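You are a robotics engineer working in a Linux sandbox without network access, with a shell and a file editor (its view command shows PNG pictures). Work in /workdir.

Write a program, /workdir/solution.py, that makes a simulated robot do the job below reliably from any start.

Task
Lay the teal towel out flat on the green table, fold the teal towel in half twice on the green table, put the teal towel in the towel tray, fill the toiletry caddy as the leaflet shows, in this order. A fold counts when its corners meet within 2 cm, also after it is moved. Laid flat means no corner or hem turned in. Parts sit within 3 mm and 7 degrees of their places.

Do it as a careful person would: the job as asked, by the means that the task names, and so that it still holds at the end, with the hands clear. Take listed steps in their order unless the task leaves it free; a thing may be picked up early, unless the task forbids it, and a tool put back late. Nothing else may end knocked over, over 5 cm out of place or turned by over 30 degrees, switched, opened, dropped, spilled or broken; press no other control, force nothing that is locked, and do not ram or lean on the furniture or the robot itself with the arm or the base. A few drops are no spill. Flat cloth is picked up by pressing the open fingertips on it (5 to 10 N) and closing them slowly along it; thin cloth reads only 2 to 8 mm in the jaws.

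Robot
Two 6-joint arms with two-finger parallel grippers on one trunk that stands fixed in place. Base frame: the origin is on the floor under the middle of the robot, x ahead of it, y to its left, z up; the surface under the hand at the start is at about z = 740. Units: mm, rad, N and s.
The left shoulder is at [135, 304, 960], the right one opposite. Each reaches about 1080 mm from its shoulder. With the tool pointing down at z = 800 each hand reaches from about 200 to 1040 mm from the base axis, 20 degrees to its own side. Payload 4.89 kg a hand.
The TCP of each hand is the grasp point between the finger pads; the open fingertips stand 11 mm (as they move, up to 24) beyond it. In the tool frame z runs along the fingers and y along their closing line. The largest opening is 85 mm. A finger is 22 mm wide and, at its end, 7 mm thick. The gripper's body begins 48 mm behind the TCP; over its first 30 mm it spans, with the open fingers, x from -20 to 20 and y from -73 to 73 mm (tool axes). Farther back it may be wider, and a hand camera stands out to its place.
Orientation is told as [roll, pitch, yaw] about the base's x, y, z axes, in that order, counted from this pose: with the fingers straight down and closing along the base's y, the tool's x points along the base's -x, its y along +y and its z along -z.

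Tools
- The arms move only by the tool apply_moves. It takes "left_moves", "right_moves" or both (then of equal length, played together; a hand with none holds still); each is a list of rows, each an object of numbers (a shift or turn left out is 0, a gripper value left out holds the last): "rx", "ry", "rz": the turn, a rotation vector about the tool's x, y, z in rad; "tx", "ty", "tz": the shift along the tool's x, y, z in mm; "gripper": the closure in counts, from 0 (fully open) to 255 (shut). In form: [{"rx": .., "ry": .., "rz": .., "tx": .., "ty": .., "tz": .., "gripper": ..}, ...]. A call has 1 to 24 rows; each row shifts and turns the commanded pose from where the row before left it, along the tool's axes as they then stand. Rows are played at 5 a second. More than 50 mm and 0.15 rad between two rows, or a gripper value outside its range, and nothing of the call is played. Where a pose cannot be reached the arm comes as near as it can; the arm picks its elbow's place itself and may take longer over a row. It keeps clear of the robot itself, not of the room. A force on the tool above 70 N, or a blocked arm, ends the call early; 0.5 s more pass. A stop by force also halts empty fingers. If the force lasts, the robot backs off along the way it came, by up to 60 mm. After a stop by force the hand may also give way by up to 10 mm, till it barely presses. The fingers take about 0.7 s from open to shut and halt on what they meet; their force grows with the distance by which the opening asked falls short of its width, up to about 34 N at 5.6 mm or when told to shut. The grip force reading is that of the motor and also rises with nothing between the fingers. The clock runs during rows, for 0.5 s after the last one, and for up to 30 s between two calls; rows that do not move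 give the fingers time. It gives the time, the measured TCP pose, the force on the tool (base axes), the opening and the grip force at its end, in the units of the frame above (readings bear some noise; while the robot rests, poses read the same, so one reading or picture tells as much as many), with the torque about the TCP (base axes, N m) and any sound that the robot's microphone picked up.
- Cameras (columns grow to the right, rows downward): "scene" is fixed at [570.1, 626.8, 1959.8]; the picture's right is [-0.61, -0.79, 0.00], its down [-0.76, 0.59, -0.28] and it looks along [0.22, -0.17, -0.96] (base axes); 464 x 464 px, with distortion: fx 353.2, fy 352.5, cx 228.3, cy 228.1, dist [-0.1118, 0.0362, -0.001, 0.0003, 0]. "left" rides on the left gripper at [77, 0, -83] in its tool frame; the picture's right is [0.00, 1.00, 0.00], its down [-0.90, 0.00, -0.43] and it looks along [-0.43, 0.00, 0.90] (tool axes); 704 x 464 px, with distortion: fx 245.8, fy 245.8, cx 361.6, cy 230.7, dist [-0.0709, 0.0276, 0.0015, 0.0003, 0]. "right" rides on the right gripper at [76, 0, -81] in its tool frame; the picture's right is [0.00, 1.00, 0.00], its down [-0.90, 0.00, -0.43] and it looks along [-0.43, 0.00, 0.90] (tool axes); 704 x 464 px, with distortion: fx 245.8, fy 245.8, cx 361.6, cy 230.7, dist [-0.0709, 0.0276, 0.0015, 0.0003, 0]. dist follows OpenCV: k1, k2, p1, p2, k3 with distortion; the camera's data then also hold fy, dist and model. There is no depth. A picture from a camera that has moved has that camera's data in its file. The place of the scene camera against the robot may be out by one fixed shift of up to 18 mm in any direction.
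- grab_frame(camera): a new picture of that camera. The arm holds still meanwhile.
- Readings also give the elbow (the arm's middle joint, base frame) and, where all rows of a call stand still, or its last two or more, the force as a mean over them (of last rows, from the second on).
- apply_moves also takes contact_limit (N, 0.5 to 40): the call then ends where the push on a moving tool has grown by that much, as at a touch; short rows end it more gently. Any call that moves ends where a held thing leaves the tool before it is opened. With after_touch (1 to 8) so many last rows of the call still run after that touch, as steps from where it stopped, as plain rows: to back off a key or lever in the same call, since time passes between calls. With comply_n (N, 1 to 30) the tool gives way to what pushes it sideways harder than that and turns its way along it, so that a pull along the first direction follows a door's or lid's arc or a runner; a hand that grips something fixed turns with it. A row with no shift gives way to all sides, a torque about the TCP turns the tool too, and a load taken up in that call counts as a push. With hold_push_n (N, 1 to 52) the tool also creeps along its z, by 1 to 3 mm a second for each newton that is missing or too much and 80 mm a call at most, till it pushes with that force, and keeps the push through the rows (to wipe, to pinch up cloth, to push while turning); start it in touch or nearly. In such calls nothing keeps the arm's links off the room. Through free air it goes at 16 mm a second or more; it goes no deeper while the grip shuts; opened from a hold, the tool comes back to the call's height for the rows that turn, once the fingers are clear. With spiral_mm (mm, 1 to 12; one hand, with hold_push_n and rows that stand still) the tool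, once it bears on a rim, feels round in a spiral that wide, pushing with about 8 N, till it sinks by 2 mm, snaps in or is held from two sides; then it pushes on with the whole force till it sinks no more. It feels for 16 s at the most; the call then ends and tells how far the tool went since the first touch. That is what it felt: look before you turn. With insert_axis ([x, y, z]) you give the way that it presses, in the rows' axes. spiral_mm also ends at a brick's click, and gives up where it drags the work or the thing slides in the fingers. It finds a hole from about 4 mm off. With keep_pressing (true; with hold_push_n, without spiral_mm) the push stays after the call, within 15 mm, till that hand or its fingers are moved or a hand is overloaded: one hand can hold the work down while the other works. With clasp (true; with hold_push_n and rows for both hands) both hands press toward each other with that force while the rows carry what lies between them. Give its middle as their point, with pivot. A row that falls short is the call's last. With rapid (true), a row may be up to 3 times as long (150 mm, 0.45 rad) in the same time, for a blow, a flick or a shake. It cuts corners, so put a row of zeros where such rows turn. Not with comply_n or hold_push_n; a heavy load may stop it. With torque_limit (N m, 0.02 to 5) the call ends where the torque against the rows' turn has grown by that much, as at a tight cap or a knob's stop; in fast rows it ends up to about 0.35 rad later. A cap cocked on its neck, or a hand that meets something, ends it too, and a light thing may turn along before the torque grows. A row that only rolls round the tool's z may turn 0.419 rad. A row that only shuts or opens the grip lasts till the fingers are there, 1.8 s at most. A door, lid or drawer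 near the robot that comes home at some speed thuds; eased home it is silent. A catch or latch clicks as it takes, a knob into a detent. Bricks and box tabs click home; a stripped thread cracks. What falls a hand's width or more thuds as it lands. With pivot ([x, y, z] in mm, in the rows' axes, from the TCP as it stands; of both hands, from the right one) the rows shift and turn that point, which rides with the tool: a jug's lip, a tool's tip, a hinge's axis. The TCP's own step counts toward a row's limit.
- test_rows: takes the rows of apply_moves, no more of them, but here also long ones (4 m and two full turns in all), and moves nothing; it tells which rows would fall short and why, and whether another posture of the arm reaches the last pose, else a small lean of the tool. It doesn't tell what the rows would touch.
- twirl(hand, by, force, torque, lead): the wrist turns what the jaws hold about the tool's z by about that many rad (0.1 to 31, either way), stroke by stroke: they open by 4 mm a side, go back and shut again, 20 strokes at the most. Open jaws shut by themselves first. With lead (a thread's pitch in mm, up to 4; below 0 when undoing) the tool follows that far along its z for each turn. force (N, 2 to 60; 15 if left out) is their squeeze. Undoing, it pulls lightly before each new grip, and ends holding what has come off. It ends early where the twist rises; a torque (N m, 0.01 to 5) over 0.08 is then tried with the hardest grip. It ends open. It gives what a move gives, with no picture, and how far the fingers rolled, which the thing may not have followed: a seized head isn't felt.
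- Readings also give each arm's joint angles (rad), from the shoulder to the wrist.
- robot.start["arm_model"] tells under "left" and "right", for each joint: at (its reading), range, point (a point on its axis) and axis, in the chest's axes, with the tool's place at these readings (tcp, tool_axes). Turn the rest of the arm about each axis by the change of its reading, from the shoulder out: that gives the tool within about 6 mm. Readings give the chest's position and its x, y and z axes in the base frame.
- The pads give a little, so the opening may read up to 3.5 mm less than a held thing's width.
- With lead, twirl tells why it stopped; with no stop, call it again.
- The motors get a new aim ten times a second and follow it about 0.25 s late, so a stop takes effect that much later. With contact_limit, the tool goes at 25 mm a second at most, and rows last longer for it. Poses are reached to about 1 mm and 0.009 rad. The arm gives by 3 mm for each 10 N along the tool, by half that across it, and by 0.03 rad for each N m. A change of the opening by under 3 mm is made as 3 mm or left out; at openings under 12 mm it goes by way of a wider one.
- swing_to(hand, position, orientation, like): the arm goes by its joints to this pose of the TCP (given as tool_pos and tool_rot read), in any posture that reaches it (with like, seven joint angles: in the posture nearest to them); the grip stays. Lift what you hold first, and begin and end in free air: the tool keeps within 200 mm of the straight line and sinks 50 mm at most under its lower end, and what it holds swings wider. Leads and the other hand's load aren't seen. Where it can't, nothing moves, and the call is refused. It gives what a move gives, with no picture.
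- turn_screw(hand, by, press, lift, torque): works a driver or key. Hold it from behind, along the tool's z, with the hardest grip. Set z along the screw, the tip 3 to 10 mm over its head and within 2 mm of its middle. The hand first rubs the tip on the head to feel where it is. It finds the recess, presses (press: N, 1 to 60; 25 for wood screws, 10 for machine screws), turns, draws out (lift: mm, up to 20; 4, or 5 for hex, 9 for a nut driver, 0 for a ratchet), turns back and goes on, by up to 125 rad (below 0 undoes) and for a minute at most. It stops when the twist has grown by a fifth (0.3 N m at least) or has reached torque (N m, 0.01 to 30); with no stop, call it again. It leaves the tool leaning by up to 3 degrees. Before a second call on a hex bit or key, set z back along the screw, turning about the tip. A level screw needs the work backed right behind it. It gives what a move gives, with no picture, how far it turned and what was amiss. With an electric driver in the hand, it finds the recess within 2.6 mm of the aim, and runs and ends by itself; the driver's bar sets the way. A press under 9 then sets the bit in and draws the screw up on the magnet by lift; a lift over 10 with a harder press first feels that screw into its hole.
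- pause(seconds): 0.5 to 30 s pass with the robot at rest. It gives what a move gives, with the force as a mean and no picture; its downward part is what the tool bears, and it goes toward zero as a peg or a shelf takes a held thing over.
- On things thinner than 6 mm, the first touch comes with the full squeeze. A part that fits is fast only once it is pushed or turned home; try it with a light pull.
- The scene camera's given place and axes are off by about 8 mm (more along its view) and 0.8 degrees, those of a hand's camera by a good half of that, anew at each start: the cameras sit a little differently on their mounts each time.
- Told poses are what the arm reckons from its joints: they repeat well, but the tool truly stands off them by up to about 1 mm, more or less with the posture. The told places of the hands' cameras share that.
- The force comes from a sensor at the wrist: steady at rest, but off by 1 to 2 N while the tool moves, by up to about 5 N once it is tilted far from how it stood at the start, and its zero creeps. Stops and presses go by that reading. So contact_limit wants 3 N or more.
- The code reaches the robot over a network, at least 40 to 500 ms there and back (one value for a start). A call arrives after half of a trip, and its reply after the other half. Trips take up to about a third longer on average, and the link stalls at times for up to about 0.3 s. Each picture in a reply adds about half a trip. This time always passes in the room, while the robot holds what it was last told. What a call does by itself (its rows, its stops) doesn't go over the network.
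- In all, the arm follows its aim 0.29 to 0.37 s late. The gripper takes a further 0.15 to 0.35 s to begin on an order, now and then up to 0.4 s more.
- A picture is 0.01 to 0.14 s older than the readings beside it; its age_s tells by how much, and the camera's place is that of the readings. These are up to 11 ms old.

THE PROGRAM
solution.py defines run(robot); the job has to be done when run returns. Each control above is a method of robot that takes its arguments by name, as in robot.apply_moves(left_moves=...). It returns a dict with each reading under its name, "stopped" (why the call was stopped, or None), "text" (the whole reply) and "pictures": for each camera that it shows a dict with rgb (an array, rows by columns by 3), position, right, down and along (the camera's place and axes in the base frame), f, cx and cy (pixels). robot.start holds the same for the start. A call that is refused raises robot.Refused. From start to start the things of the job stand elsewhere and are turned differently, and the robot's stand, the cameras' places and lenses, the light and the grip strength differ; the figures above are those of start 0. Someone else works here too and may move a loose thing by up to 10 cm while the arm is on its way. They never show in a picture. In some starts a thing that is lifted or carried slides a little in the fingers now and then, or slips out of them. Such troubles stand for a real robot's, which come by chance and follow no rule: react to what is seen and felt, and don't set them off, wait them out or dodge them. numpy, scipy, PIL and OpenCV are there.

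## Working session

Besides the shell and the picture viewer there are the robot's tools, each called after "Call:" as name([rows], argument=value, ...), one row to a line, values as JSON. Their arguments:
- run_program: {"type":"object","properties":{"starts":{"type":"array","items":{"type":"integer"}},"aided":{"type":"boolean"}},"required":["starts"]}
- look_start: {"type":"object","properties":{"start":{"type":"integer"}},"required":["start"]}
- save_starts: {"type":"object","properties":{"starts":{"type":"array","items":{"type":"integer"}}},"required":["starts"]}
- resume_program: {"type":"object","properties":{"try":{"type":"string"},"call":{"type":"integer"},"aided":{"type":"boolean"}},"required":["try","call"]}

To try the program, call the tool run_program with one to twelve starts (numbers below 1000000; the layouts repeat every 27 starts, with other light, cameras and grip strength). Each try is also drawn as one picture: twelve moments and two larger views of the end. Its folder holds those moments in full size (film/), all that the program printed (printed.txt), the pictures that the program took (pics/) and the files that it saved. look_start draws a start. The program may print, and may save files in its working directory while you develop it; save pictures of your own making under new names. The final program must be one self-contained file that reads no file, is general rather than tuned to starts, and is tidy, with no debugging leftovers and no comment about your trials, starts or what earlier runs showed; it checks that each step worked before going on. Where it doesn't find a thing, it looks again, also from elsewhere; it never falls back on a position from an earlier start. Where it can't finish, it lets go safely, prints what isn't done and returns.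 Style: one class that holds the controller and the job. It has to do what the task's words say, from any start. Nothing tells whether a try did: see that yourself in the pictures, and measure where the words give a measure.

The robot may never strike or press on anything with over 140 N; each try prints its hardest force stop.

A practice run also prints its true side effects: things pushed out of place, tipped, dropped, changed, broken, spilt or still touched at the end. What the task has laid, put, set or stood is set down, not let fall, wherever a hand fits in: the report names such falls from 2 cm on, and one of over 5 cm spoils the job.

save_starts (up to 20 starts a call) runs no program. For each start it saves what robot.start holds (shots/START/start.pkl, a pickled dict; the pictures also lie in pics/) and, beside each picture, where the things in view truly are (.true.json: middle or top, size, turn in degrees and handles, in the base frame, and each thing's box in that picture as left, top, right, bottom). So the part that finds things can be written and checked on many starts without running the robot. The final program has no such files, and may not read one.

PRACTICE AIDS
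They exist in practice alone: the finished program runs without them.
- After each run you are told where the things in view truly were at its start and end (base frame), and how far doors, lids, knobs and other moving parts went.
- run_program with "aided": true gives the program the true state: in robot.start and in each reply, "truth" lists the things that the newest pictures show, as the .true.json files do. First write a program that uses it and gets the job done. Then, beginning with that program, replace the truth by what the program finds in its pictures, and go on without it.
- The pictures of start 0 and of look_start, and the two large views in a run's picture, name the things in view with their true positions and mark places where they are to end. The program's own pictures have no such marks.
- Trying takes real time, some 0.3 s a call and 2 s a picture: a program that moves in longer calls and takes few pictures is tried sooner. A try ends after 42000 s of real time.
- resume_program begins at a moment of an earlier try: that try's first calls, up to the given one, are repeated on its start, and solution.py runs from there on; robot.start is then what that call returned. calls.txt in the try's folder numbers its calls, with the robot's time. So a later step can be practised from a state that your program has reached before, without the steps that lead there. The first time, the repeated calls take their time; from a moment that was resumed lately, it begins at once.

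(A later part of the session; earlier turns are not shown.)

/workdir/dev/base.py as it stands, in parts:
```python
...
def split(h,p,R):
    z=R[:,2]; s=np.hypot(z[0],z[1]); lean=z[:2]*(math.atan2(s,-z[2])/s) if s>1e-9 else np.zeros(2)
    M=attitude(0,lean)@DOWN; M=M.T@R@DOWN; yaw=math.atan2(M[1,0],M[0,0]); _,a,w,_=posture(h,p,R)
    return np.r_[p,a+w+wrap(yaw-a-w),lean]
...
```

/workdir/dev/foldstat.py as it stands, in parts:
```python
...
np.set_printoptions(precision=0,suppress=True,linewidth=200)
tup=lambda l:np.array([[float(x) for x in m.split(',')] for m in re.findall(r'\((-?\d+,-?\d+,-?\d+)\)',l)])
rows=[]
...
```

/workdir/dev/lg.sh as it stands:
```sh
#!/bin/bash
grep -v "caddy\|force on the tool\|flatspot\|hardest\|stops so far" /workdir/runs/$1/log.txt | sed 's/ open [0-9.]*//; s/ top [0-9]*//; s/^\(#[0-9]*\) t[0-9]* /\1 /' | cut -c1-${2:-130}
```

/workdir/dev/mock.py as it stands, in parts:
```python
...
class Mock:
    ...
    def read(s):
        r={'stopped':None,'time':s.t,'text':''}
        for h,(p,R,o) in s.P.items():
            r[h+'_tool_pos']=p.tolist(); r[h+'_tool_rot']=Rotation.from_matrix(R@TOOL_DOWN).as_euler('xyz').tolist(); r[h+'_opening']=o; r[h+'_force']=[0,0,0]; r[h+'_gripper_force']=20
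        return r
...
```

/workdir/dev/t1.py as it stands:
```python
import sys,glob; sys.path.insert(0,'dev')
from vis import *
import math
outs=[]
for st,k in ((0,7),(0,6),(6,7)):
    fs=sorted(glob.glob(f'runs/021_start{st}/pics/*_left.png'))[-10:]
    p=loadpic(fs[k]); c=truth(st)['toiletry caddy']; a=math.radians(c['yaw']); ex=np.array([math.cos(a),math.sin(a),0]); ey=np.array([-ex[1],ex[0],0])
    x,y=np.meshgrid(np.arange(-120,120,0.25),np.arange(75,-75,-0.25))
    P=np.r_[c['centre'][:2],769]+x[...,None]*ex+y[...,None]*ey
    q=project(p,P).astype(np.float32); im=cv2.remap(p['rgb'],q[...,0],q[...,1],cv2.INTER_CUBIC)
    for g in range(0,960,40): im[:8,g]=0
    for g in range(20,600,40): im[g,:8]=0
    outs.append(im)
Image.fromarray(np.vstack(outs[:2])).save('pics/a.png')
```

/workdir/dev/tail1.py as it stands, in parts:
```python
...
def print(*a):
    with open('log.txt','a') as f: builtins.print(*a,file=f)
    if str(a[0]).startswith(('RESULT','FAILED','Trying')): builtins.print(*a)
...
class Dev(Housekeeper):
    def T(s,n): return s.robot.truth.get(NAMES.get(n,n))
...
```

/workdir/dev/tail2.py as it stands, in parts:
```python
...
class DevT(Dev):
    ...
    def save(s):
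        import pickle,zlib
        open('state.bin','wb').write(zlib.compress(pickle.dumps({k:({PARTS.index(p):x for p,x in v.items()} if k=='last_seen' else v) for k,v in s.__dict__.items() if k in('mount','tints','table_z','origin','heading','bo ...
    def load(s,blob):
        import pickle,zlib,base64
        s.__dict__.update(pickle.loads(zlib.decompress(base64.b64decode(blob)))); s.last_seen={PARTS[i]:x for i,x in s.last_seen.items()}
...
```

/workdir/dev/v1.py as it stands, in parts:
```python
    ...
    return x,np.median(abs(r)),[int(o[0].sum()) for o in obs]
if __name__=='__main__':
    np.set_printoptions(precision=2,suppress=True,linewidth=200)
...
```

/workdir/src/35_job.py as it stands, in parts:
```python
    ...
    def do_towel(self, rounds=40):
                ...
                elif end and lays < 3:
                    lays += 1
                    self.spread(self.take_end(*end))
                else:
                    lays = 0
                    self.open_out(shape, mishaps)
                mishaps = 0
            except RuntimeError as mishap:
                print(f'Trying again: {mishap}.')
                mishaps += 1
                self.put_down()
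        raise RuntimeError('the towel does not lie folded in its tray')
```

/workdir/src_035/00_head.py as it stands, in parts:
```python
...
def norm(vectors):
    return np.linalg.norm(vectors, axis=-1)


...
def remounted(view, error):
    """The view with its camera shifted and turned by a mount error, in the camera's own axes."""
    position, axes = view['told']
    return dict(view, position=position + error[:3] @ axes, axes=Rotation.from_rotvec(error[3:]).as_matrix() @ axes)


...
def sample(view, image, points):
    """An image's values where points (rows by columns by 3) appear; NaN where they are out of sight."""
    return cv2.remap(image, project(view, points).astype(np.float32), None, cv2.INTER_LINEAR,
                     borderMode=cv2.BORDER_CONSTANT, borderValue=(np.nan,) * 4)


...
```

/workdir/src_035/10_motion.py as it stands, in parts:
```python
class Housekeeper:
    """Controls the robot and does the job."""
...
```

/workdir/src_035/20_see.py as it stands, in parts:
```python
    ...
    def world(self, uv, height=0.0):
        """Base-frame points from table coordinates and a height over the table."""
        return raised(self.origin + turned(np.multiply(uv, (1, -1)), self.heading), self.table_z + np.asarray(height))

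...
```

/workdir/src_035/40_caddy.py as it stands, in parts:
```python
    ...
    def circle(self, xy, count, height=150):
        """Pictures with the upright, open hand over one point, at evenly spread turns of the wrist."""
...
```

```bash
cd /workdir; for r in 030 031 032 035; do for d in runs/${r}_start*; do echo -n "$(basename $d) "; grep -m1 " pinch " $d/log.txt | sed 's/#[0-9]* //' | tr '\n' ' '; grep -m1 " carry " $d/log.txt | sed 's/#[0-9]* //; s/ open.*//'; done; done | cut -c1-170; diff src_032/30_towel.py src/30_towel.py | grep -n "held(" | head
```

```text
030_start0 t97 pinch l(100,140,3) o5.5 t110  carry l(-203,79,588) | (-188,152,348) (-224,69,95) (-172,47,213) (-206,83,598)
030_start1 t108 pinch l(5,160,4) o0.0 t149  carry l(-172,80,589) | (-218,93,307) (-129,47,144) (-109,81,261) (-157,128,547)
030_start12 t101 pinch l(128,141,3) o4.0 t110  carry l(-170,81,591) | (-145,175,342) (-157,90,100) (-227,73,216) (-169,81,599)
030_start13 t115 pinch l(101,139,3) o6.1 t125  carry l(-201,82,590) | (-139,108,338) (-195,79,94) (-258,75,215) (-199,80,599)
030_start15 t95 pinch l(107,140,3) o3.9 t109  carry l(-200,81,591) | (-177,133,343) (-229,77,103) (-160,50,218) (-201,82,600)
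030_start16 t100 pinch l(118,141,3) o6.4 t109  carry l(-181,84,590) | (-116,77,333) (-169,86,89) (-228,78,203) (-179,84,590)
030_start2 t94 pinch l(108,140,3) o6.0 t107  carry l(-190,79,592) | (-186,86,340) (-199,90,101) (-144,57,216) (-190,76,599)
030_start20 t92 pinch l(73,105,6) o0.0 t135  carry l(-185,82,590) | (-170,90,154) (-113,101,464) (-132,14,518) (-212,31,180)
030_start22 t102 pinch l(117,140,3) o5.5 t115  carry l(-184,82,589) | (-157,14,329) (-121,121,94) (-158,164,207) (-187,85,590)
030_start5 t95 pinch l(108,140,3) o5.5 t108  carry l(-194,82,588) | (-163,131,340) (-215,92,99) (-160,49,216) (-195,82,597)
030_start7 t98 pinch l(108,140,4) o5.9 t107  carry l(-203,82,590) | (-121,105,339) (-190,71,88) (-239,66,198) (-202,83,589)
030_start9 t104 pinch l(99,141,4) o5.5 t118  carry l(-199,82,591) | (-230,-10,336) (-157,120,95) (-182,157,207) (-202,84,591)
031_start0 t96 pinch l(99,139,3) o5.5 t106  carry l(-317,499,562) | (-234,480,323) (-315,496,69) (-355,542,176) (-316,496,568)
031_start1 t109 pinch l(4,162,4) o0.0 t181  carry l(-203,459,560) | (-168,428,261) (-244,431,172) (-141,552,321) (-259,456,462)
031_start12 t104 pinch l(127,140,4) o6.4 t115  carry l(-217,481,561) | (-306,452,340) (-220,578,76) (-316,469,172) (-215,480,559)
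031_start13 t117 pinch l(98,140,3) o6.4 t127  carry l(-321,499,558) | (-249,471,315) (-339,509,65) (-379,546,177) (-320,493,564)
031_start15 t101 pinch l(108,141,3) o5.9 t111  carry l(-258,512,559) | (-175,527,316) (-271,521,61) (-322,532,165) (-256,505,559)
031_start16 t101 pinch l(118,141,3) o6.0 t114  carry l(-241,471,560) | (-300,499,299) (-290,503,71) (-211,458,186) (-242,473,563)
031_start18 t98 pinch l(107,140,3) o6.5 t110  carry l(-313,499,560) | (-217,471,310) (-342,562,76) (-380,477,201) (-315,493,564)
031_start20 t95 pinch l(-8,161,4) o0.0 t161  carry l(-238,473,559) | (-193,425,273) (-272,447,178) (-160,554,324) (-309,486,461)
031_start22 t100 pinch l(118,139,4) o6.0 t112  carry l(-307,530,559) | (-389,514,302) (-359,586,70) (-282,517,183) (-308,527,564)
031_start26 t94 pinch l(87,141,3) o3.9 t104  carry l(-317,495,560) | (-252,453,327) (-339,500,70) (-373,493,169) (-318,491,564)
031_start7 t98 pinch l(109,140,3) o5.9 t112  carry l(-305,498,558) | (-380,486,299) (-333,540,69) (-280,473,189) (-305,499,568)
031_start9 t104 pinch l(99,140,3) o6.1 t115  carry l(-281,484,559) | (-243,412,324) (-352,546,67) (-376,488,169) (-280,483,557)
032_start0 t97 pinch l(97,139,3) o5.3 | x54 l0.00 t111  carry l(-201,79,589) | (-157,11,333) (-161,121,94) (-183,142,206) (-203,79,589)
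032_start1 t112 pinch l(-56,262,15) o5.5 | x-124 l0.00 t122  carry l(-169,80,590) | (-141,129,128) (-158,20,306) (-199,112,558) (-127,81,252)
032_start12 t103 pinch l(127,141,3) o6.0 | x-120 l0.00 t113  carry l(-171,82,590) | (-244,28,346) (-202,86,102) (-136,106,209) (-173,84,592)
032_start13 t114 pinch l(98,140,2) o6.7 | x53 l0.00 t129  carry l(-202,78,590) | (-180,117,336) (-240,73,102) (-189,38,217) (-199,71,594)
032_start15 t100 pinch l(106,139,3) o5.9 | x54 l0.00 t114  carry l(-200,82,589) | (-194,152,339) (-221,68,92) (-187,34,207) (-203,85,589)
032_start16 t101 pinch l(118,141,3) o6.4 | x54 l0.00 t115  carry l(-180,81,591) | (-181,143,345) (-195,54,90) (-152,39,205) (-180,79,588)
032_start18 t97 pinch l(106,139,3) o6.5 | x53 l0.00 t110  carry l(-193,82,589) | (-165,129,338) (-207,91,105) (-156,50,213) (-191,77,593)
032_start20 t97 pinch l(116,143,4) o6.1 | x-147 l0.00 t106  carry l(-181,80,590) | (-241,25,341) (-223,67,109) (-139,109,216) (-184,84,612)
032_start22 t100 pinch l(118,140,3) o5.5 | x53 l0.00 t113  carry l(-184,79,589) | (-161,143,343) (-200,78,99) (-166,42,213) (-184,78,594)
032_start26 t98 pinch l(88,141,3) o5.2 | x53 l0.00 t111  carry l(-213,80,590) | (-207,2,329) (-144,123,96) (-181,169,210) (-215,82,590)
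032_start7 t98 pinch l(109,140,3) o5.9 | x53 l0.00 t111  carry l(-201,81,590) | (-197,150,348) (-210,67,101) (-161,55,212) (-202,82,594)
032_start9 t99 pinch l(98,140,3) o4.1 | x54 l0.00 t113  carry l(-202,81,589) | (-206,146,341) (-224,72,106) (-146,85,209) (-203,80,588)
035_start0 t97 pinch l(98,140,3) o5.3 | x54 l0.00 t110  carry l(-202,81,589) | (-164,18,331) (-146,123,94) (-187,149,205) (-203,82,589)
035_start1 t109 pinch l(-56,258,15) o2.0 | x-117 l0.00 t119  carry l(-167,82,591) | (-141,115,127) (-163,14,313) (-226,75,586) (-155,59,249)
035_start12 t104 pinch l(126,141,3) o6.4 | x-120 l0.00 t114  carry l(-174,80,590) | (-252,40,345) (-195,81,99) (-135,94,205) (-178,84,589)
035_start13 t115 pinch l(99,140,3) o6.1 | x53 l0.00 t130  carry l(-201,81,592) | (-228,151,353) (-222,50,98) (-144,88,208) (-204,83,597)
035_start15 t100 pinch l(106,141,3) o5.5 | x54 l0.00 t114  carry l(-199,82,589) | (-235,-16,336) (-146,111,91) (-186,165,203) (-201,82,589)
035_start16 t100 pinch l(117,140,3) o6.4 | x54 l0.00 t114  carry l(-185,81,588) | (-183,150,342) (-203,61,88) (-165,37,203) (-185,80,586)
035_start18 t98 pinch l(106,139,3) o6.5 | x53 l0.00 t111  carry l(-193,81,589) | (-166,123,340) (-212,86,105) (-163,52,213) (-194,79,594)
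035_start20 t92 pinch l(117,142,5) o4.8 | x-148 l0.00 t101  carry l(-182,84,590) | (-228,3,337) (-237,92,115) (-163,139,225) (-184,85,611)
035_start22 t100 pinch l(117,139,3) o5.5 | x54 l0.00 t113  carry l(-182,83,589) | (-154,14,330) (-119,118,95) (-153,153,206) (-184,84,589)
035_start26 t98 pinch l(86,140,3) o5.2 | x53 l0.00 t112  carry l(-216,81,590) | (-168,20,334) (-162,131,96) (-189,144,207) (-217,82,589)
035_start7 t98 pinch l(108,141,3) o5.9 | x53 l0.00 t112  carry l(-205,82,589) | (-248,-12,336) (-141,128,96) (-171,168,207) (-207,80,587)
035_start9 t103 pinch l(98,140,3) o5.2 | x54 l0.00 t117  carry l(-200,81,590) | (-188,2,330) (-143,115,93) (-176,154,206) (-203,84,590)
87:<             self.move({'right': held(edge - 85, 425)['right']}, step=5, contact_limit=3.5)
90:>             width = self.tauten('right', held(edge - 85, 425)) - 6
111:<         def held(ahead, height, aside=0):
113:>         def held(ahead, height, aside=0, lean=0.0):
119:<             self.carry(held(-20, 505), held(420, 170), held(380, 170, -110), step=22, rest=0)
121:>             self.carry(held(-20, 505), held(420, 170), held(380, 170, -110, .6), step=22, rest=0)
135:>         def held(back, height, width):
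145:>         self.carry(held(250, 380, width - 25), step=25, rest=4)
146:>         width = self.tauten('left', held(250, 380, 500)) - 12
149:>         self.carry(*(held(back, height, width) for back, height in ((250, 370), (250, 290), (200, 230), (70, 115), (0, 55))), step=25)
```

```bash
cd /workdir; for r in 032 035; do sed -n 44,54p runs/${r}_start7/calls.txt | cut -c1-200; done; ls runs/035_start7 runs/035_start7/film
```

```text
44 86.5 s apply_moves
45 88.2 s apply_moves
46 90.5 s apply_moves
47 98.4 s apply_moves
48 99.9 s apply_moves
49 105.4 s apply_moves
50 110.8 s apply_moves
51 111.7 s apply_moves
52 117.3 s apply_moves
53 120.2 s apply_moves
54 125.8 s apply_moves
44 86.8 s apply_moves
45 88.5 s apply_moves
46 90.8 s apply_moves
47 98.9 s apply_moves
48 100.3 s apply_moves
49 105.8 s apply_moves
50 111.3 s apply_moves
51 112.2 s apply_moves
52 117.7 s apply_moves
53 121.4 s apply_moves
54 126.9 s apply_moves
runs/035_start7:
calls.txt
film
film.png
log.txt
pics
printed.txt
solution.py
state.bin

runs/035_start7/film:
00_0s.png
01_52s.png
02_112s.png
03_188s.png
04_301s.png
05_479s.png
06_741s.png
07_922s.png
08_1136s.png
09_1402s.png
10_1734s.png
11_2123s.png
```

```bash
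cd /workdir; cat dev/ortho.py dev/mont.py; for s in 0 1 7 9 12 13 15 16 18 22; do echo "== $s"; dev/lg.sh 035_start$s 150 | grep -E "pinch l\(|carry l\([-0-9]*,[0-9]*,(5[89].|1[67].)\) \||tail|Trying|fetch|flat t|fold2 v.*t[0-9]* max" | sed 's/ carry l([-0-9,]*) |//; s/Trying again: /!! /' | cut -c1-100; done > /tmp/fl.txt; wc /tmp/fl.txt
```

```text
# ortho.py out u0 u1 v0 v1 z start:run:pic ...  (rectified views in table coordinates)
import sys,json,pickle,zlib,importlib.util,numpy as np,cv2
from PIL import Image
src=''.join(open(f'/workdir/src/{n}.py').read() for n in('00_head','10_motion','20_see')); exec(src)
out=sys.argv[1]; u0,u1,v0,v1,z=map(float,sys.argv[2:7]); ims=[]
for a in sys.argv[7:]:
    d,p=a.split(':'); d='/workdir/runs/'+d
    if p.isdigit():
        import glob,os
        pics=[os.path.basename(f)[:-4] for f in sorted(glob.glob(d+'/pics/*.png')) if not os.path.basename(f).startswith('000')]
        calls=[int(l.split()[0]) for l in open(d+'/calls.txt') if 'grab_frame' in l]
        p=pics[max(i for i,c in enumerate(calls) if c<=int(p))]
    class R: start={}
    k=Housekeeper(R); k.__dict__.update(pickle.loads(zlib.decompress(open(d+'/state.bin','rb').read())))
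    j=json.load(open(f'{d}/pics/{p}.json')); cam=p.split('_')[1]
    view=remounted(dict(j,told=(np.array(j['position']),np.array([j['right'],j['down'],j['along']]))),k.mount[cam])
    pitch=max(u1-u0,v1-v0)/460
    G=np.stack(np.meshgrid(np.arange(u0,u1,pitch),np.arange(v1,v0,-pitch)),-1)
    im=np.nan_to_num(sample(view,np.float32(Image.open(f'{d}/pics/{p}.png').convert('RGB')),k.world(G,z))).astype(np.uint8)
    for u in range(-400,700,50):
        for v in range(-50,700,50): cv2.circle(im,(int((u-u0)/pitch),int((v1-v)/pitch)),1+(u%100==0 and v%100==0),(255,0,0),-1)
    cv2.putText(im,a,(4,14),0,.45,(255,255,0)); ims.append(im)
while len(ims)%3: ims.append(ims[0]*0)
Image.fromarray(np.vstack([np.hstack(ims[i:i+3]) for i in range(0,len(ims),3)])).save(out)
import sys
from PIL import Image
out=sys.argv[1]; cols=int(sys.argv[2]); sc=float(sys.argv[3]); ims=[Image.open(f).convert('RGB') for f in sys.argv[4:]]
from PIL import ImageDraw
ims2=[]
for f,im in zip(sys.argv[4:],ims):
    im=im.resize((int(im.width*sc),int(im.height*sc)),Image.LANCZOS); ImageDraw.Draw(im).text((3,3),f.split('/')[-1],fill=(255,255,0)); ims2.append(im)
ims=ims2
w=max(i.width for i in ims); h=max(i.height for i in ims)
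W=Image.new('RGB',(w*cols,h*((len(ims)+cols-1)//cols)))
for i,im in enumerate(ims): W.paste(im,(w*(i%cols),h*(i//cols)))
W.save(out)
  744  4664 36451 /tmp/fl.txt
```

```bash
cd /workdir; cat > dev/tails.py <<'EOF'
import re,glob,sys,json,pickle,zlib,os,numpy as np,cv2
from PIL import Image
exec(''.join(open(f'/workdir/src/{n}.py').read() for n in('00_head','10_motion','20_see')))
tup=lambda l:np.array([[float(x) for x in m.split(',')] for m in re.findall(r'\((-?\d+,-?\d+,-?\d+)\)',l)])
def ortho(d,call,u0,u1,v0,v1,Q,text,px=300,z=5,after=True):
    pics=[os.path.basename(f)[:-4] for f in sorted(glob.glob(d+'/pics/*.png')) if not os.path.basename(f).startswith('000')]
    calls=[int(l.split()[0]) for l in open(d+'/calls.txt') if 'grab_frame' in l]
    p=pics[min(i for i,c in enumerate(calls) if c>=call) if after else max(i for i,c in enumerate(calls) if c<=call)]
    class R: start={}
    k=Housekeeper(R); k.__dict__.update(pickle.loads(zlib.decompress(open(d+'/state.bin','rb').read())))
    j=json.load(open(f'{d}/pics/{p}.json')); cam=p.split('_')[1]
    view=remounted(dict(j,told=(np.array(j['position']),np.array([j['right'],j['down'],j['along']]))),k.mount[cam])
    pitch=(u1-u0)/px
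    G=np.stack(np.meshgrid(np.arange(px)*pitch+u0,np.arange(v1,v0,-pitch)),-1)
    im=np.nan_to_num(sample(view,np.float32(Image.open(f'{d}/pics/{p}.png').convert('RGB')),k.world(G,z))).astype(np.uint8)
    for q in Q: cv2.circle(im,(int((q[0]-u0)/pitch),int((v1-q[1])/pitch)),2,(255,0,0),-1)
    cv2.putText(im,text,(2,11),0,.4,(255,255,0)); return im
def sheet(ims,out,cols=4):
    while len(ims)%cols: ims.append(ims[0]*0)
    Image.fromarray(np.vstack([np.hstack(ims[i:i+cols]) for i in range(0,len(ims),cols)])).save(out)
if __name__=='__main__':
    A=[];B=[]
    for f in sorted(glob.glob(f'/workdir/runs/{sys.argv[1]}_start*/log.txt')):
        L=[l for l in open(f).read().split('\n') if l.startswith(('#','Try'))]
        for i,l in enumerate(L):
            if re.search(r'carry l\(-?\d+,\d+,5[89]\d\) \|',l) and 'carry l' in L[i+1]:
                H=tup(l); T=tup(L[i+1]); d=np.sort(norm(H[1:]-H[0])); n=int(L[i+1].split()[0][1:])
                res=L[i+2].split('tail')[1] if ' tail ' in L[i+2] else 'none'
                m=re.search(r'\((-?\d+),(-?\d+)\) f(\d+).* d (\d+)',res)
                low=H[1:,2].argmin(); err=norm(T[1+low,:2]-[float(m[1]),float(m[2])]) if m else -1
                (A if d[0]<45 else B).append((f[:-8],n,T[1:],'%s #%d c%.0f e%.0f %s'%(f[23:-8],n,d[0],err,'f%s d%s'%(m[3],m[4]) if m else ''),err))
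    for name,X in (('corner',A),('other',B)):
        e=np.array([x[4] for x in X]); print(name,len(X),'good',((e>=0)&(e<12)).sum(),'false',(e>=12).sum(),'none',(e<0).sum())
        sheet([ortho(d,n,-260,160,0,300,Q,t) for d,n,Q,t,e in X if not 0<=e<12][:24],f'/tmp/{name}.png')
EOF
python3 dev/tails.py 035
```

```text
corner 86 good 28 false 20 none 38
other 95 good 31 false 12 none 52
```

View /tmp/corner.png

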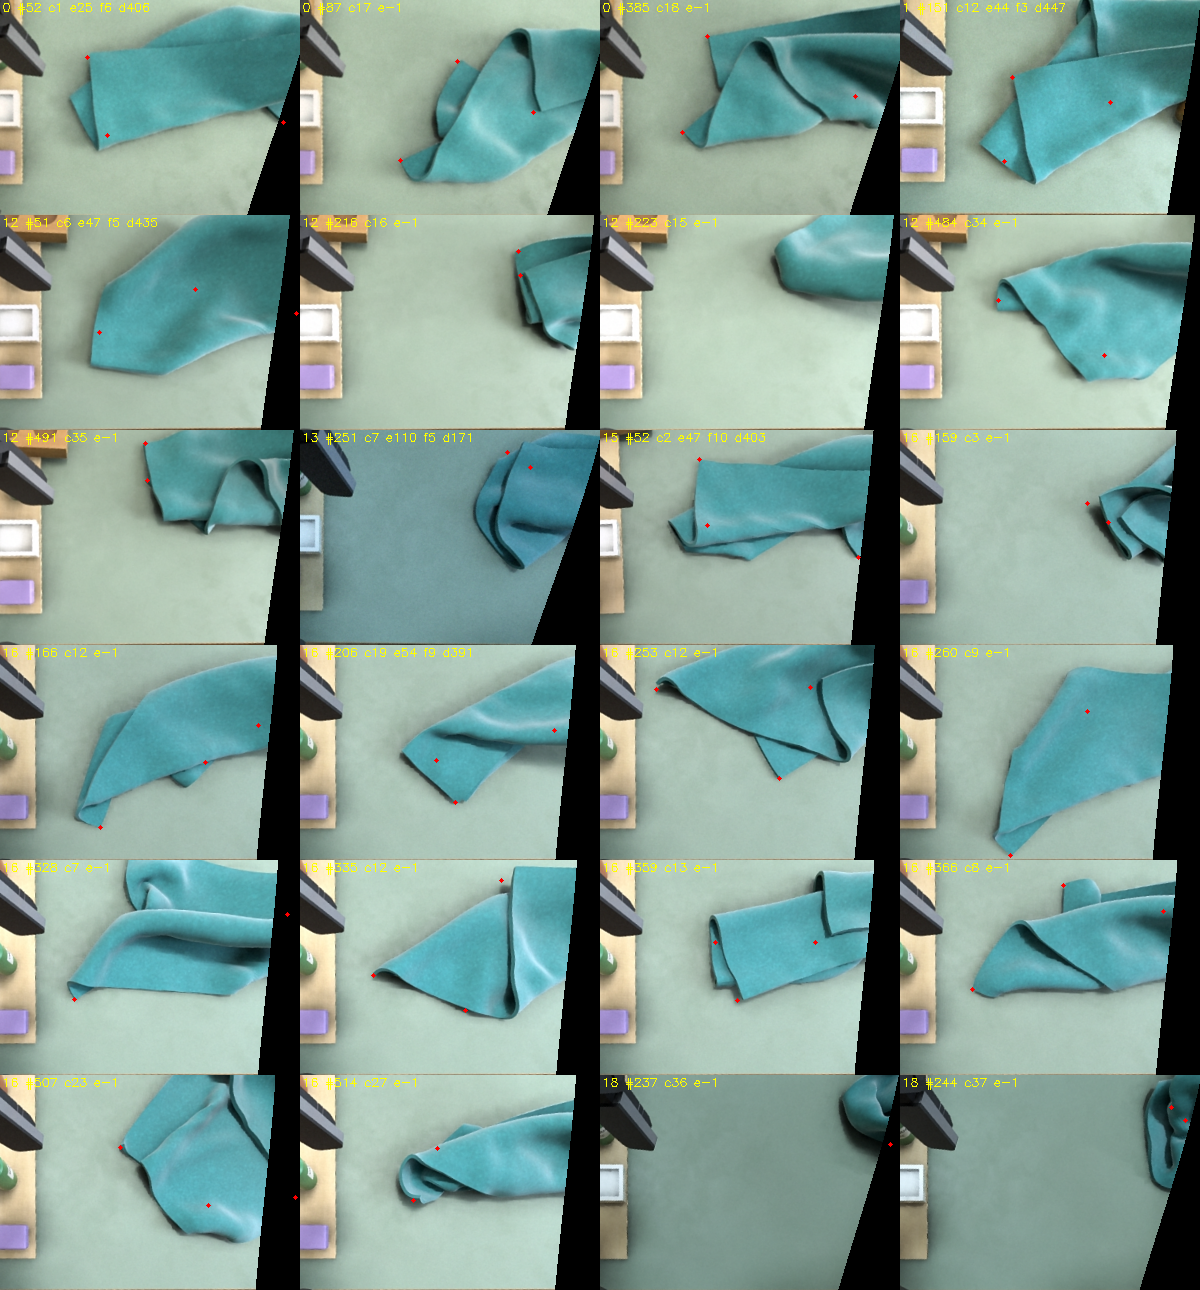

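View /tmp/other.png

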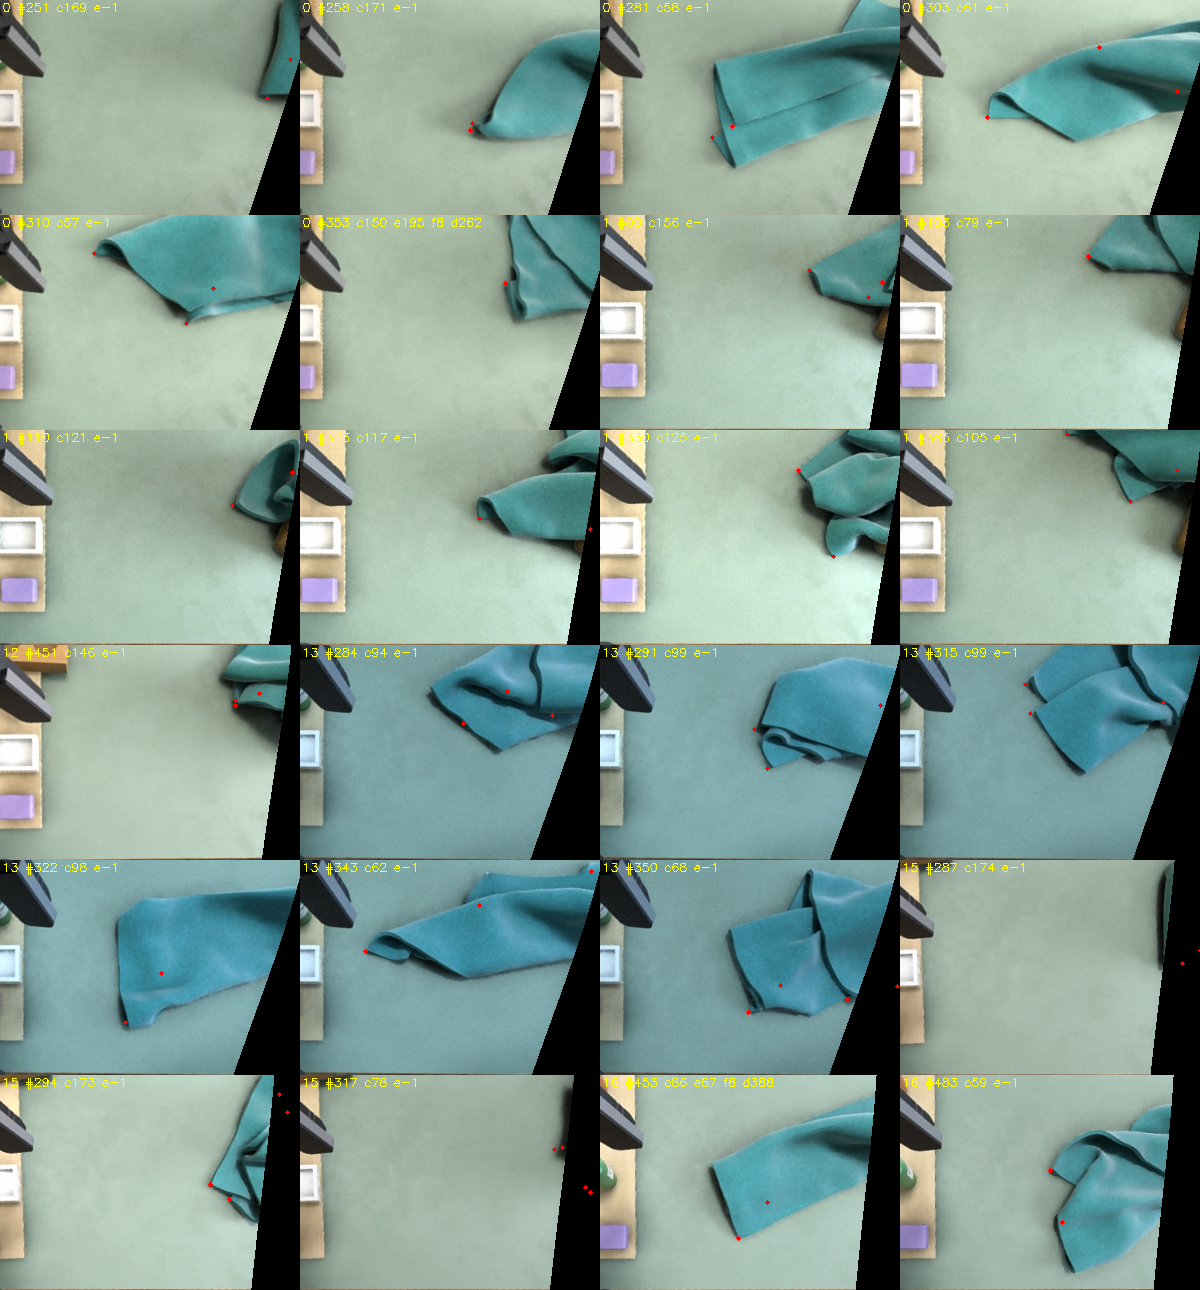

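```bash
cd /workdir; for f in dev/e*.py dev/r[1-3].py dev/t1.py; do echo "$f: $(wc -l < $f) $(grep -m1 '^#' $f | cut -c1-100)"; done; grep -n '    def \|"""' src_027/30_towel.py | cut -c1-190 | sed -n '20,70p'; grep -il "lowest\|in the air\|hang" dev/*.py src_0*/30_towel.py; ls runs | sed 's/_start.*//' | uniq -c | tr '\n' ' '
```

```text
dev/e1.py: 32 
dev/e10.py: 49 
dev/e11.py: 41 
dev/e12.py: 42 
dev/e13.py: 62 
dev/e14.py: 71 
dev/e15.py: 31 
dev/e16.py: 57 
dev/e17.py: 38 
dev/e18.py: 25 
dev/e19.py: 22 
dev/e2.py: 25 
dev/e3.py: 27 
dev/e4.py: 14 
dev/e5.py: 29 
dev/e6.py: 24 
dev/e7.py: 33 
dev/e8.py: 10 
dev/e9.py: 31 
dev/r1.py: 14 
dev/r2.py: 4 
dev/r3.py: 11 
dev/t1.py: 14 
95:    def strain(self, hand, points, easy):
96:        """How far points of the table lie beyond a distance from an arm's base."""
99:    def flat_spot(self):
104:    def fold_spot(self):
105:        """Where to make the first fold, so that the hands have room to take its side edge for the second."""
108:        def merit(at):
117:    def tip(self, hand):
118:        """A hand's fingertips as u, v and height over the table."""
123:    def has_cloth(self, hand):
126:    def square(self, right, left, height, back=0.0, lean=.2):
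127:        """Both hands at two points, closing across the table, or turned back from that by an angle."""
135:    def withdraw(self):
136:        """Take the empty right hand out of the way."""
142:    def carry(self, *stations, **options):
146:    def pinch(self, poses, opening=35, corner=None, layers=1):
147:        """Pinch up cloth at poses, given by hand, whose fingertips are on the table, if a corner is still there."""
148:        def lifted(height):
162:    def let_go(self, hands, opening=45):
166:    def put_down(self):
167:        """Lay whatever cloth the hands hold along the free lane, and let go."""
188:    def take_end(self, right, left):
189:        """Pinch up the two corners of the near end; gives the distance between the hands."""
196:    def drape(self, spot, width, stretch=False):
197:        """Hang the towel beyond the near edge and start drawing it over that edge toward a spot.
200:        """
201:        def held(y, height):
221:    def free_end(self, shape):
222:        """The right and the left corner of a short edge that faces the robot within reach, if there is one."""
232:    def spread(self, width, stretch=False):
233:        """Draw the towel that both hands hold by a short edge out over the table, and let go."""
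238:    def open_out(self, shape, depth):
239:        """Find a short edge by way of a diagonal, and lay the towel out from it.
243:        """
262:        def held(back, height):
274:    def take_tail(self, hang):
275:        """With the right hand, take the lowest corner of the towel that hangs from the left."""
299:    def take_flap(self, expected):
300:        """With the left hand, take the corner that shares a short edge with the right hand's; then spread the towel."""
307:        def held(at, height, back):
317:    def fold_over(self, expected, inset, width, layers, start, reach, end_height):
318:        """The towel's lower edge lies on the table: bring the held edge back over it in an arc, and let go."""
333:    def fold_across(self, end):
334:        """First fold: take the near corners, draw the towel over the table's edge and bring them back onto its far end."""
341:    def fold_along(self, shape):
342:        """Second fold: take the side edge, turn the towel in the air, draw it over the table's edge and fold it."""
354:        def held(at, height, back=0.0):
366:    def find_tray(self):
367:        """The tray's middle and its turn, counted so that its short side runs about along u."""
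379:    def sideways(self, point, height, direction, lean):
380:        """The left hand pointing along a direction of the table, one finger under the other."""
384:    def slide_out(self, corner):
dev/base.py
dev/e10.py
dev/e11.py
dev/e12.py
dev/e13.py
dev/e14.py
dev/e2.py
dev/e3.py
dev/e4.py
dev/e5.py
dev/e9.py
dev/tail1.py
dev/tailt.py
src_027/30_towel.py
src_029/30_towel.py
src_030/30_towel.py
src_032/30_towel.py
src_035/30_towel.py
      1 003       1 004       1 005       1 006       1 007       1 008       1 009       1 010       1 011       1 012       1 013       1 014       1 015       1 016       1 017       1 018       1 019       1 020      12 021       3 022       6 023       6 024       6 027       1 028      11 029      12 030      12 031      12 032       1 033       1 034      12 035 
```

```bash
cd /workdir; awk '/def open_out/,/def take_flap/' src_030/30_towel.py; awk '/def lowest/,/def take_flap/' src_031/30_towel.py | head -80;  grep -n "def " src_031/30_towel.py | sed -n '24,36p'
```

```text
    def open_out(self, shape, depth):
        """Get hold of a diagonal, from it of a short edge, and lay the towel out.

        The lowest point of a hanging towel is a corner, and below two opposite corners the other two hang free.
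        Each is laid on the table to be pinched up. If the first grip was not at a corner, one is left lying open.
        """
        corner = self.first_corner(shape)
        self.pinch({'left': self.corner_grip('left', corner, depth)})
        tail = self.lay_tail(corner.inward)
        width = norm(self.tip('left') - raised(tail.point, 0))
        if width < 420:
            self.carry({'left': outward('left', self.world((50, 350), 30))}, step=25)
            return self.let_go(['left'])
        self.pinch({'right': self.corner_grip('right', tail)})
        end = np.array([self.flat_spot()[0] + 35, 360, -.35])
        self.carry({'right': outward('right', self.world(self.tip('right')[:2] + (10, 0), 170), .5)}, step=30, rest=0)
        for path, rest in ((((250, 380),), 6), (((250, 290), (200, 230), (70, 115), (0, 55)), 1)):
            self.carry(*({hand: outward(hand, self.world(placed(end, (offset, -back)), height), lean)
                          for hand, offset, lean in (('right', 0, .8), ('left', width + 10, 0))} for back, height in path),
                       step=25, rest=rest)
        self.let_go(['left'])
        self.take_flap(end[:2] + (55, -235))

    def lay_tail(self, inward):
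        """Lift the towel by the left hand and draw it out along the table; gives the corner that trails."""
        spot = np.array([self.lane_edge(100) + 22, 90, .5])
        yaw = coordinates('left', *self.pose('left'))[3] + bearing(inward) - spot[2] + self.variant * PI

        def held(x, height):
            tip = self.world(placed(spot, (x, 0)), height)
            return {'left': aim('left', tip, yaw + PI * (not self.can_turn_to(tip[:2], yaw)), azimuth('left', tip))}

        self.shift(['left'], 110 * UP, step=30, rest=0)
        for turn in (PI, PI / 3, 0):
            self.carry(held(200, 380), held(130, 580), held(-20, 590), step=30, rest=5)
            self.carry(held(-20, 505), held(430, 170), step=22)
            self.move({'right': outward('right', self.world(spot[:2] - (20, 0), 150), .45)}, opening=85, rest=2)
            shape = trace(share([self.look('right')], ['teal'], self.world(MAP, 3)) > .55)
            for corner in sorted(shape.corners if shape else [], key=lambda corner: corner.point @ unit(spot[2]))[:1]:
                if corner.flaw < 10 and self.room(corner.point) > 3 and not self.strain('right', corner.point, 1025):
                    return corner
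            self.withdraw()
            yaw += turn
        raise RuntimeError("the towel's lowest corner did not come to lie open")

    def take_flap(self, expected):awk: fatal: cannot open file `src_031/30_towel.py' for reading: No such file or directory
grep: src_031/30_towel.py: No such file or directory
```

```bash
cd /workdir; for r in 029 030; do for d in runs/${r}_start*; do echo "$(basename $d): $(grep -E "RESULT flat|^the |^there |^no |^a corner|tail|tip" $d/log.txt | awk '/RESULT flat/{print; exit} {print}' | sed 's/#[0-9]* t[0-9]* //' | cut -c1-60 | tr '\n' ';' | cut -c1-330)"; done; done
```

```text
029_start1: the fingers did not catch the towel;tail right (-4,274,291) o2.7 | (-35,281,263) (-3,207,511) (-;tail left (-15,287,256) o5.1 | (-71,208,613) (-9,104,379) (-;tail right (-13,243,202) o2.3 | (33,272,174) (-1,158,439) (-;a corner of the towel is not where it should be;tail right (-19,228,219) o3.5 | (9,230,191) (-86,179,435) (-;ta
029_start12: 
029_start13: tail right (-108,188,176) o2.9 | (-47,179,391) (-113,183,144;the fingers did not catch the towel;tail right (-182,189,261) o2.4 | (-124,247,590) (-110,197,25;tail left (-175,163,232) o3.5 | (-171,164,201) (-213,232,386;tail right (-113,240,259) o3.2 | (-142,180,622) (-169,215,29;tail left (-139,215,308) o3.2 | (-137,257,231) (-2
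029_start15: tail right (-64,215,156) o2.7 | (17,181,398) (-62,214,139) (;RESULT flat t242;
029_start16: tail right (-56,219,164) o3.2 | (16,156,399) (-54,214,141) (;RESULT flat t239;
029_start2: tail right (-59,210,163) o3.2 | (22,192,397) (-73,213,140) (;tail right (-133,193,166) o4.1 | (-60,202,635) (-88,236,242);the fingers did not catch the towel;tail right (-62,266,289) o4.3 | (15,218,376) (-57,276,242) (;tail left (-38,156,261) o4.1 | (-23,233,318) (-77,228,598) (;tail right (-111,243,232) o4.1 | (-38,265,423) (-1
029_start20: 
029_start22: tail right (-102,189,158) o2.9 | (-26,177,393) (-108,193,141;the fingers did not catch the towel;tail right (-189,236,371) o0.0 | (-88,226,646) (-43,192,429);the towel's lowest corner was not caught;tail right (-106,268,222) o4.3 | (-153,211,288) (-98,184,622;tail left (-96,215,233) o2.4 | (-163,240,450) (-84,176,222) ;tail righ
029_start26: 
029_start5: 
029_start9: 
030_start0: tail (-193,103) f5 in 38 d 463;the fingers did not catch the towel;the towel's lowest corner did not come to lie open;tail (-171,107) f7 in 46 d 445;the towel slipped from the fingers;tail (-175,147) f9 in -8 d 432;RESULT flat t564;
030_start1: the fingers did not catch the towel;the towel's lowest corner did not come to lie open;tail (-153,180) f8 in -28 d 426;a corner of the towel is not where it should be;tail (-122,184) f5 in -16 d 402;tail (-112,131) f4 in 5 d 412;tail (-123,147) f6 in 35 d 418;
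030_start12: tail (-128,106) f5 in 30 d 433;RESULT flat t214;
030_start13: tail (-165,110) f6 in 27 d 438;RESULT flat t242;
030_start15: tail (-191,105) f4 in 39 d 461;tail (-127,111) f7 in 27 d 407;tail (-146,127) f4 in 11 d 415;tail (-145,79) f9 in 61 d 436;a corner of the towel is not where it should be;tail (-138,152) f7 in -12 d 400;tail (-149,107) f5 in 25 d 427;
030_start16: tail (-175,96) f5 in 52 d 467;tail (-165,67) f9 in 33 d 472;tail (-182,103) f7 in 23 d 471;tail (-186,107) f9 in 22 d 471;tail (-138,147) f6 in -8 d 418;the towel's lowest corner did not come to lie open;
030_start2: tail (-188,115) f6 in 37 d 462;tail (-125,119) f7 in 14 d 410;the towel slipped from the fingers;tail (-144,33) f8 in 55 d 463;RESULT flat t463;
030_start20: the fingers did not catch the towel;tail (-64,93) f5 in 7 d 378;tail (-130,101) f7 in 23 d 427;RESULT flat t326;
030_start22: tail (-145,92) f6 in -5 d 443;RESULT flat t281;
030_start5: tail (-171,107) f5 in 36 d 449;RESULT flat t223;
030_start7: tail (-159,70) f8 in 52 d 449;the fingers did not catch the towel;the towel slipped from the fingers;the towel's lowest corner did not come to lie open;the towel's lowest corner did not come to lie open;the towel's lowest corner did not come to lie open;the towel's lowest corner did not come to lie open;
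030_start9: tail (-146,108) f7 in 39 d 425;a corner of the towel is not where it should be;the towel's lowest corner did not come to lie open;the fingers did not catch the towel;the fingers did not catch the towel;the fingers did not catch the towel;tail (-118,194) f8 in 36 d 371;
```

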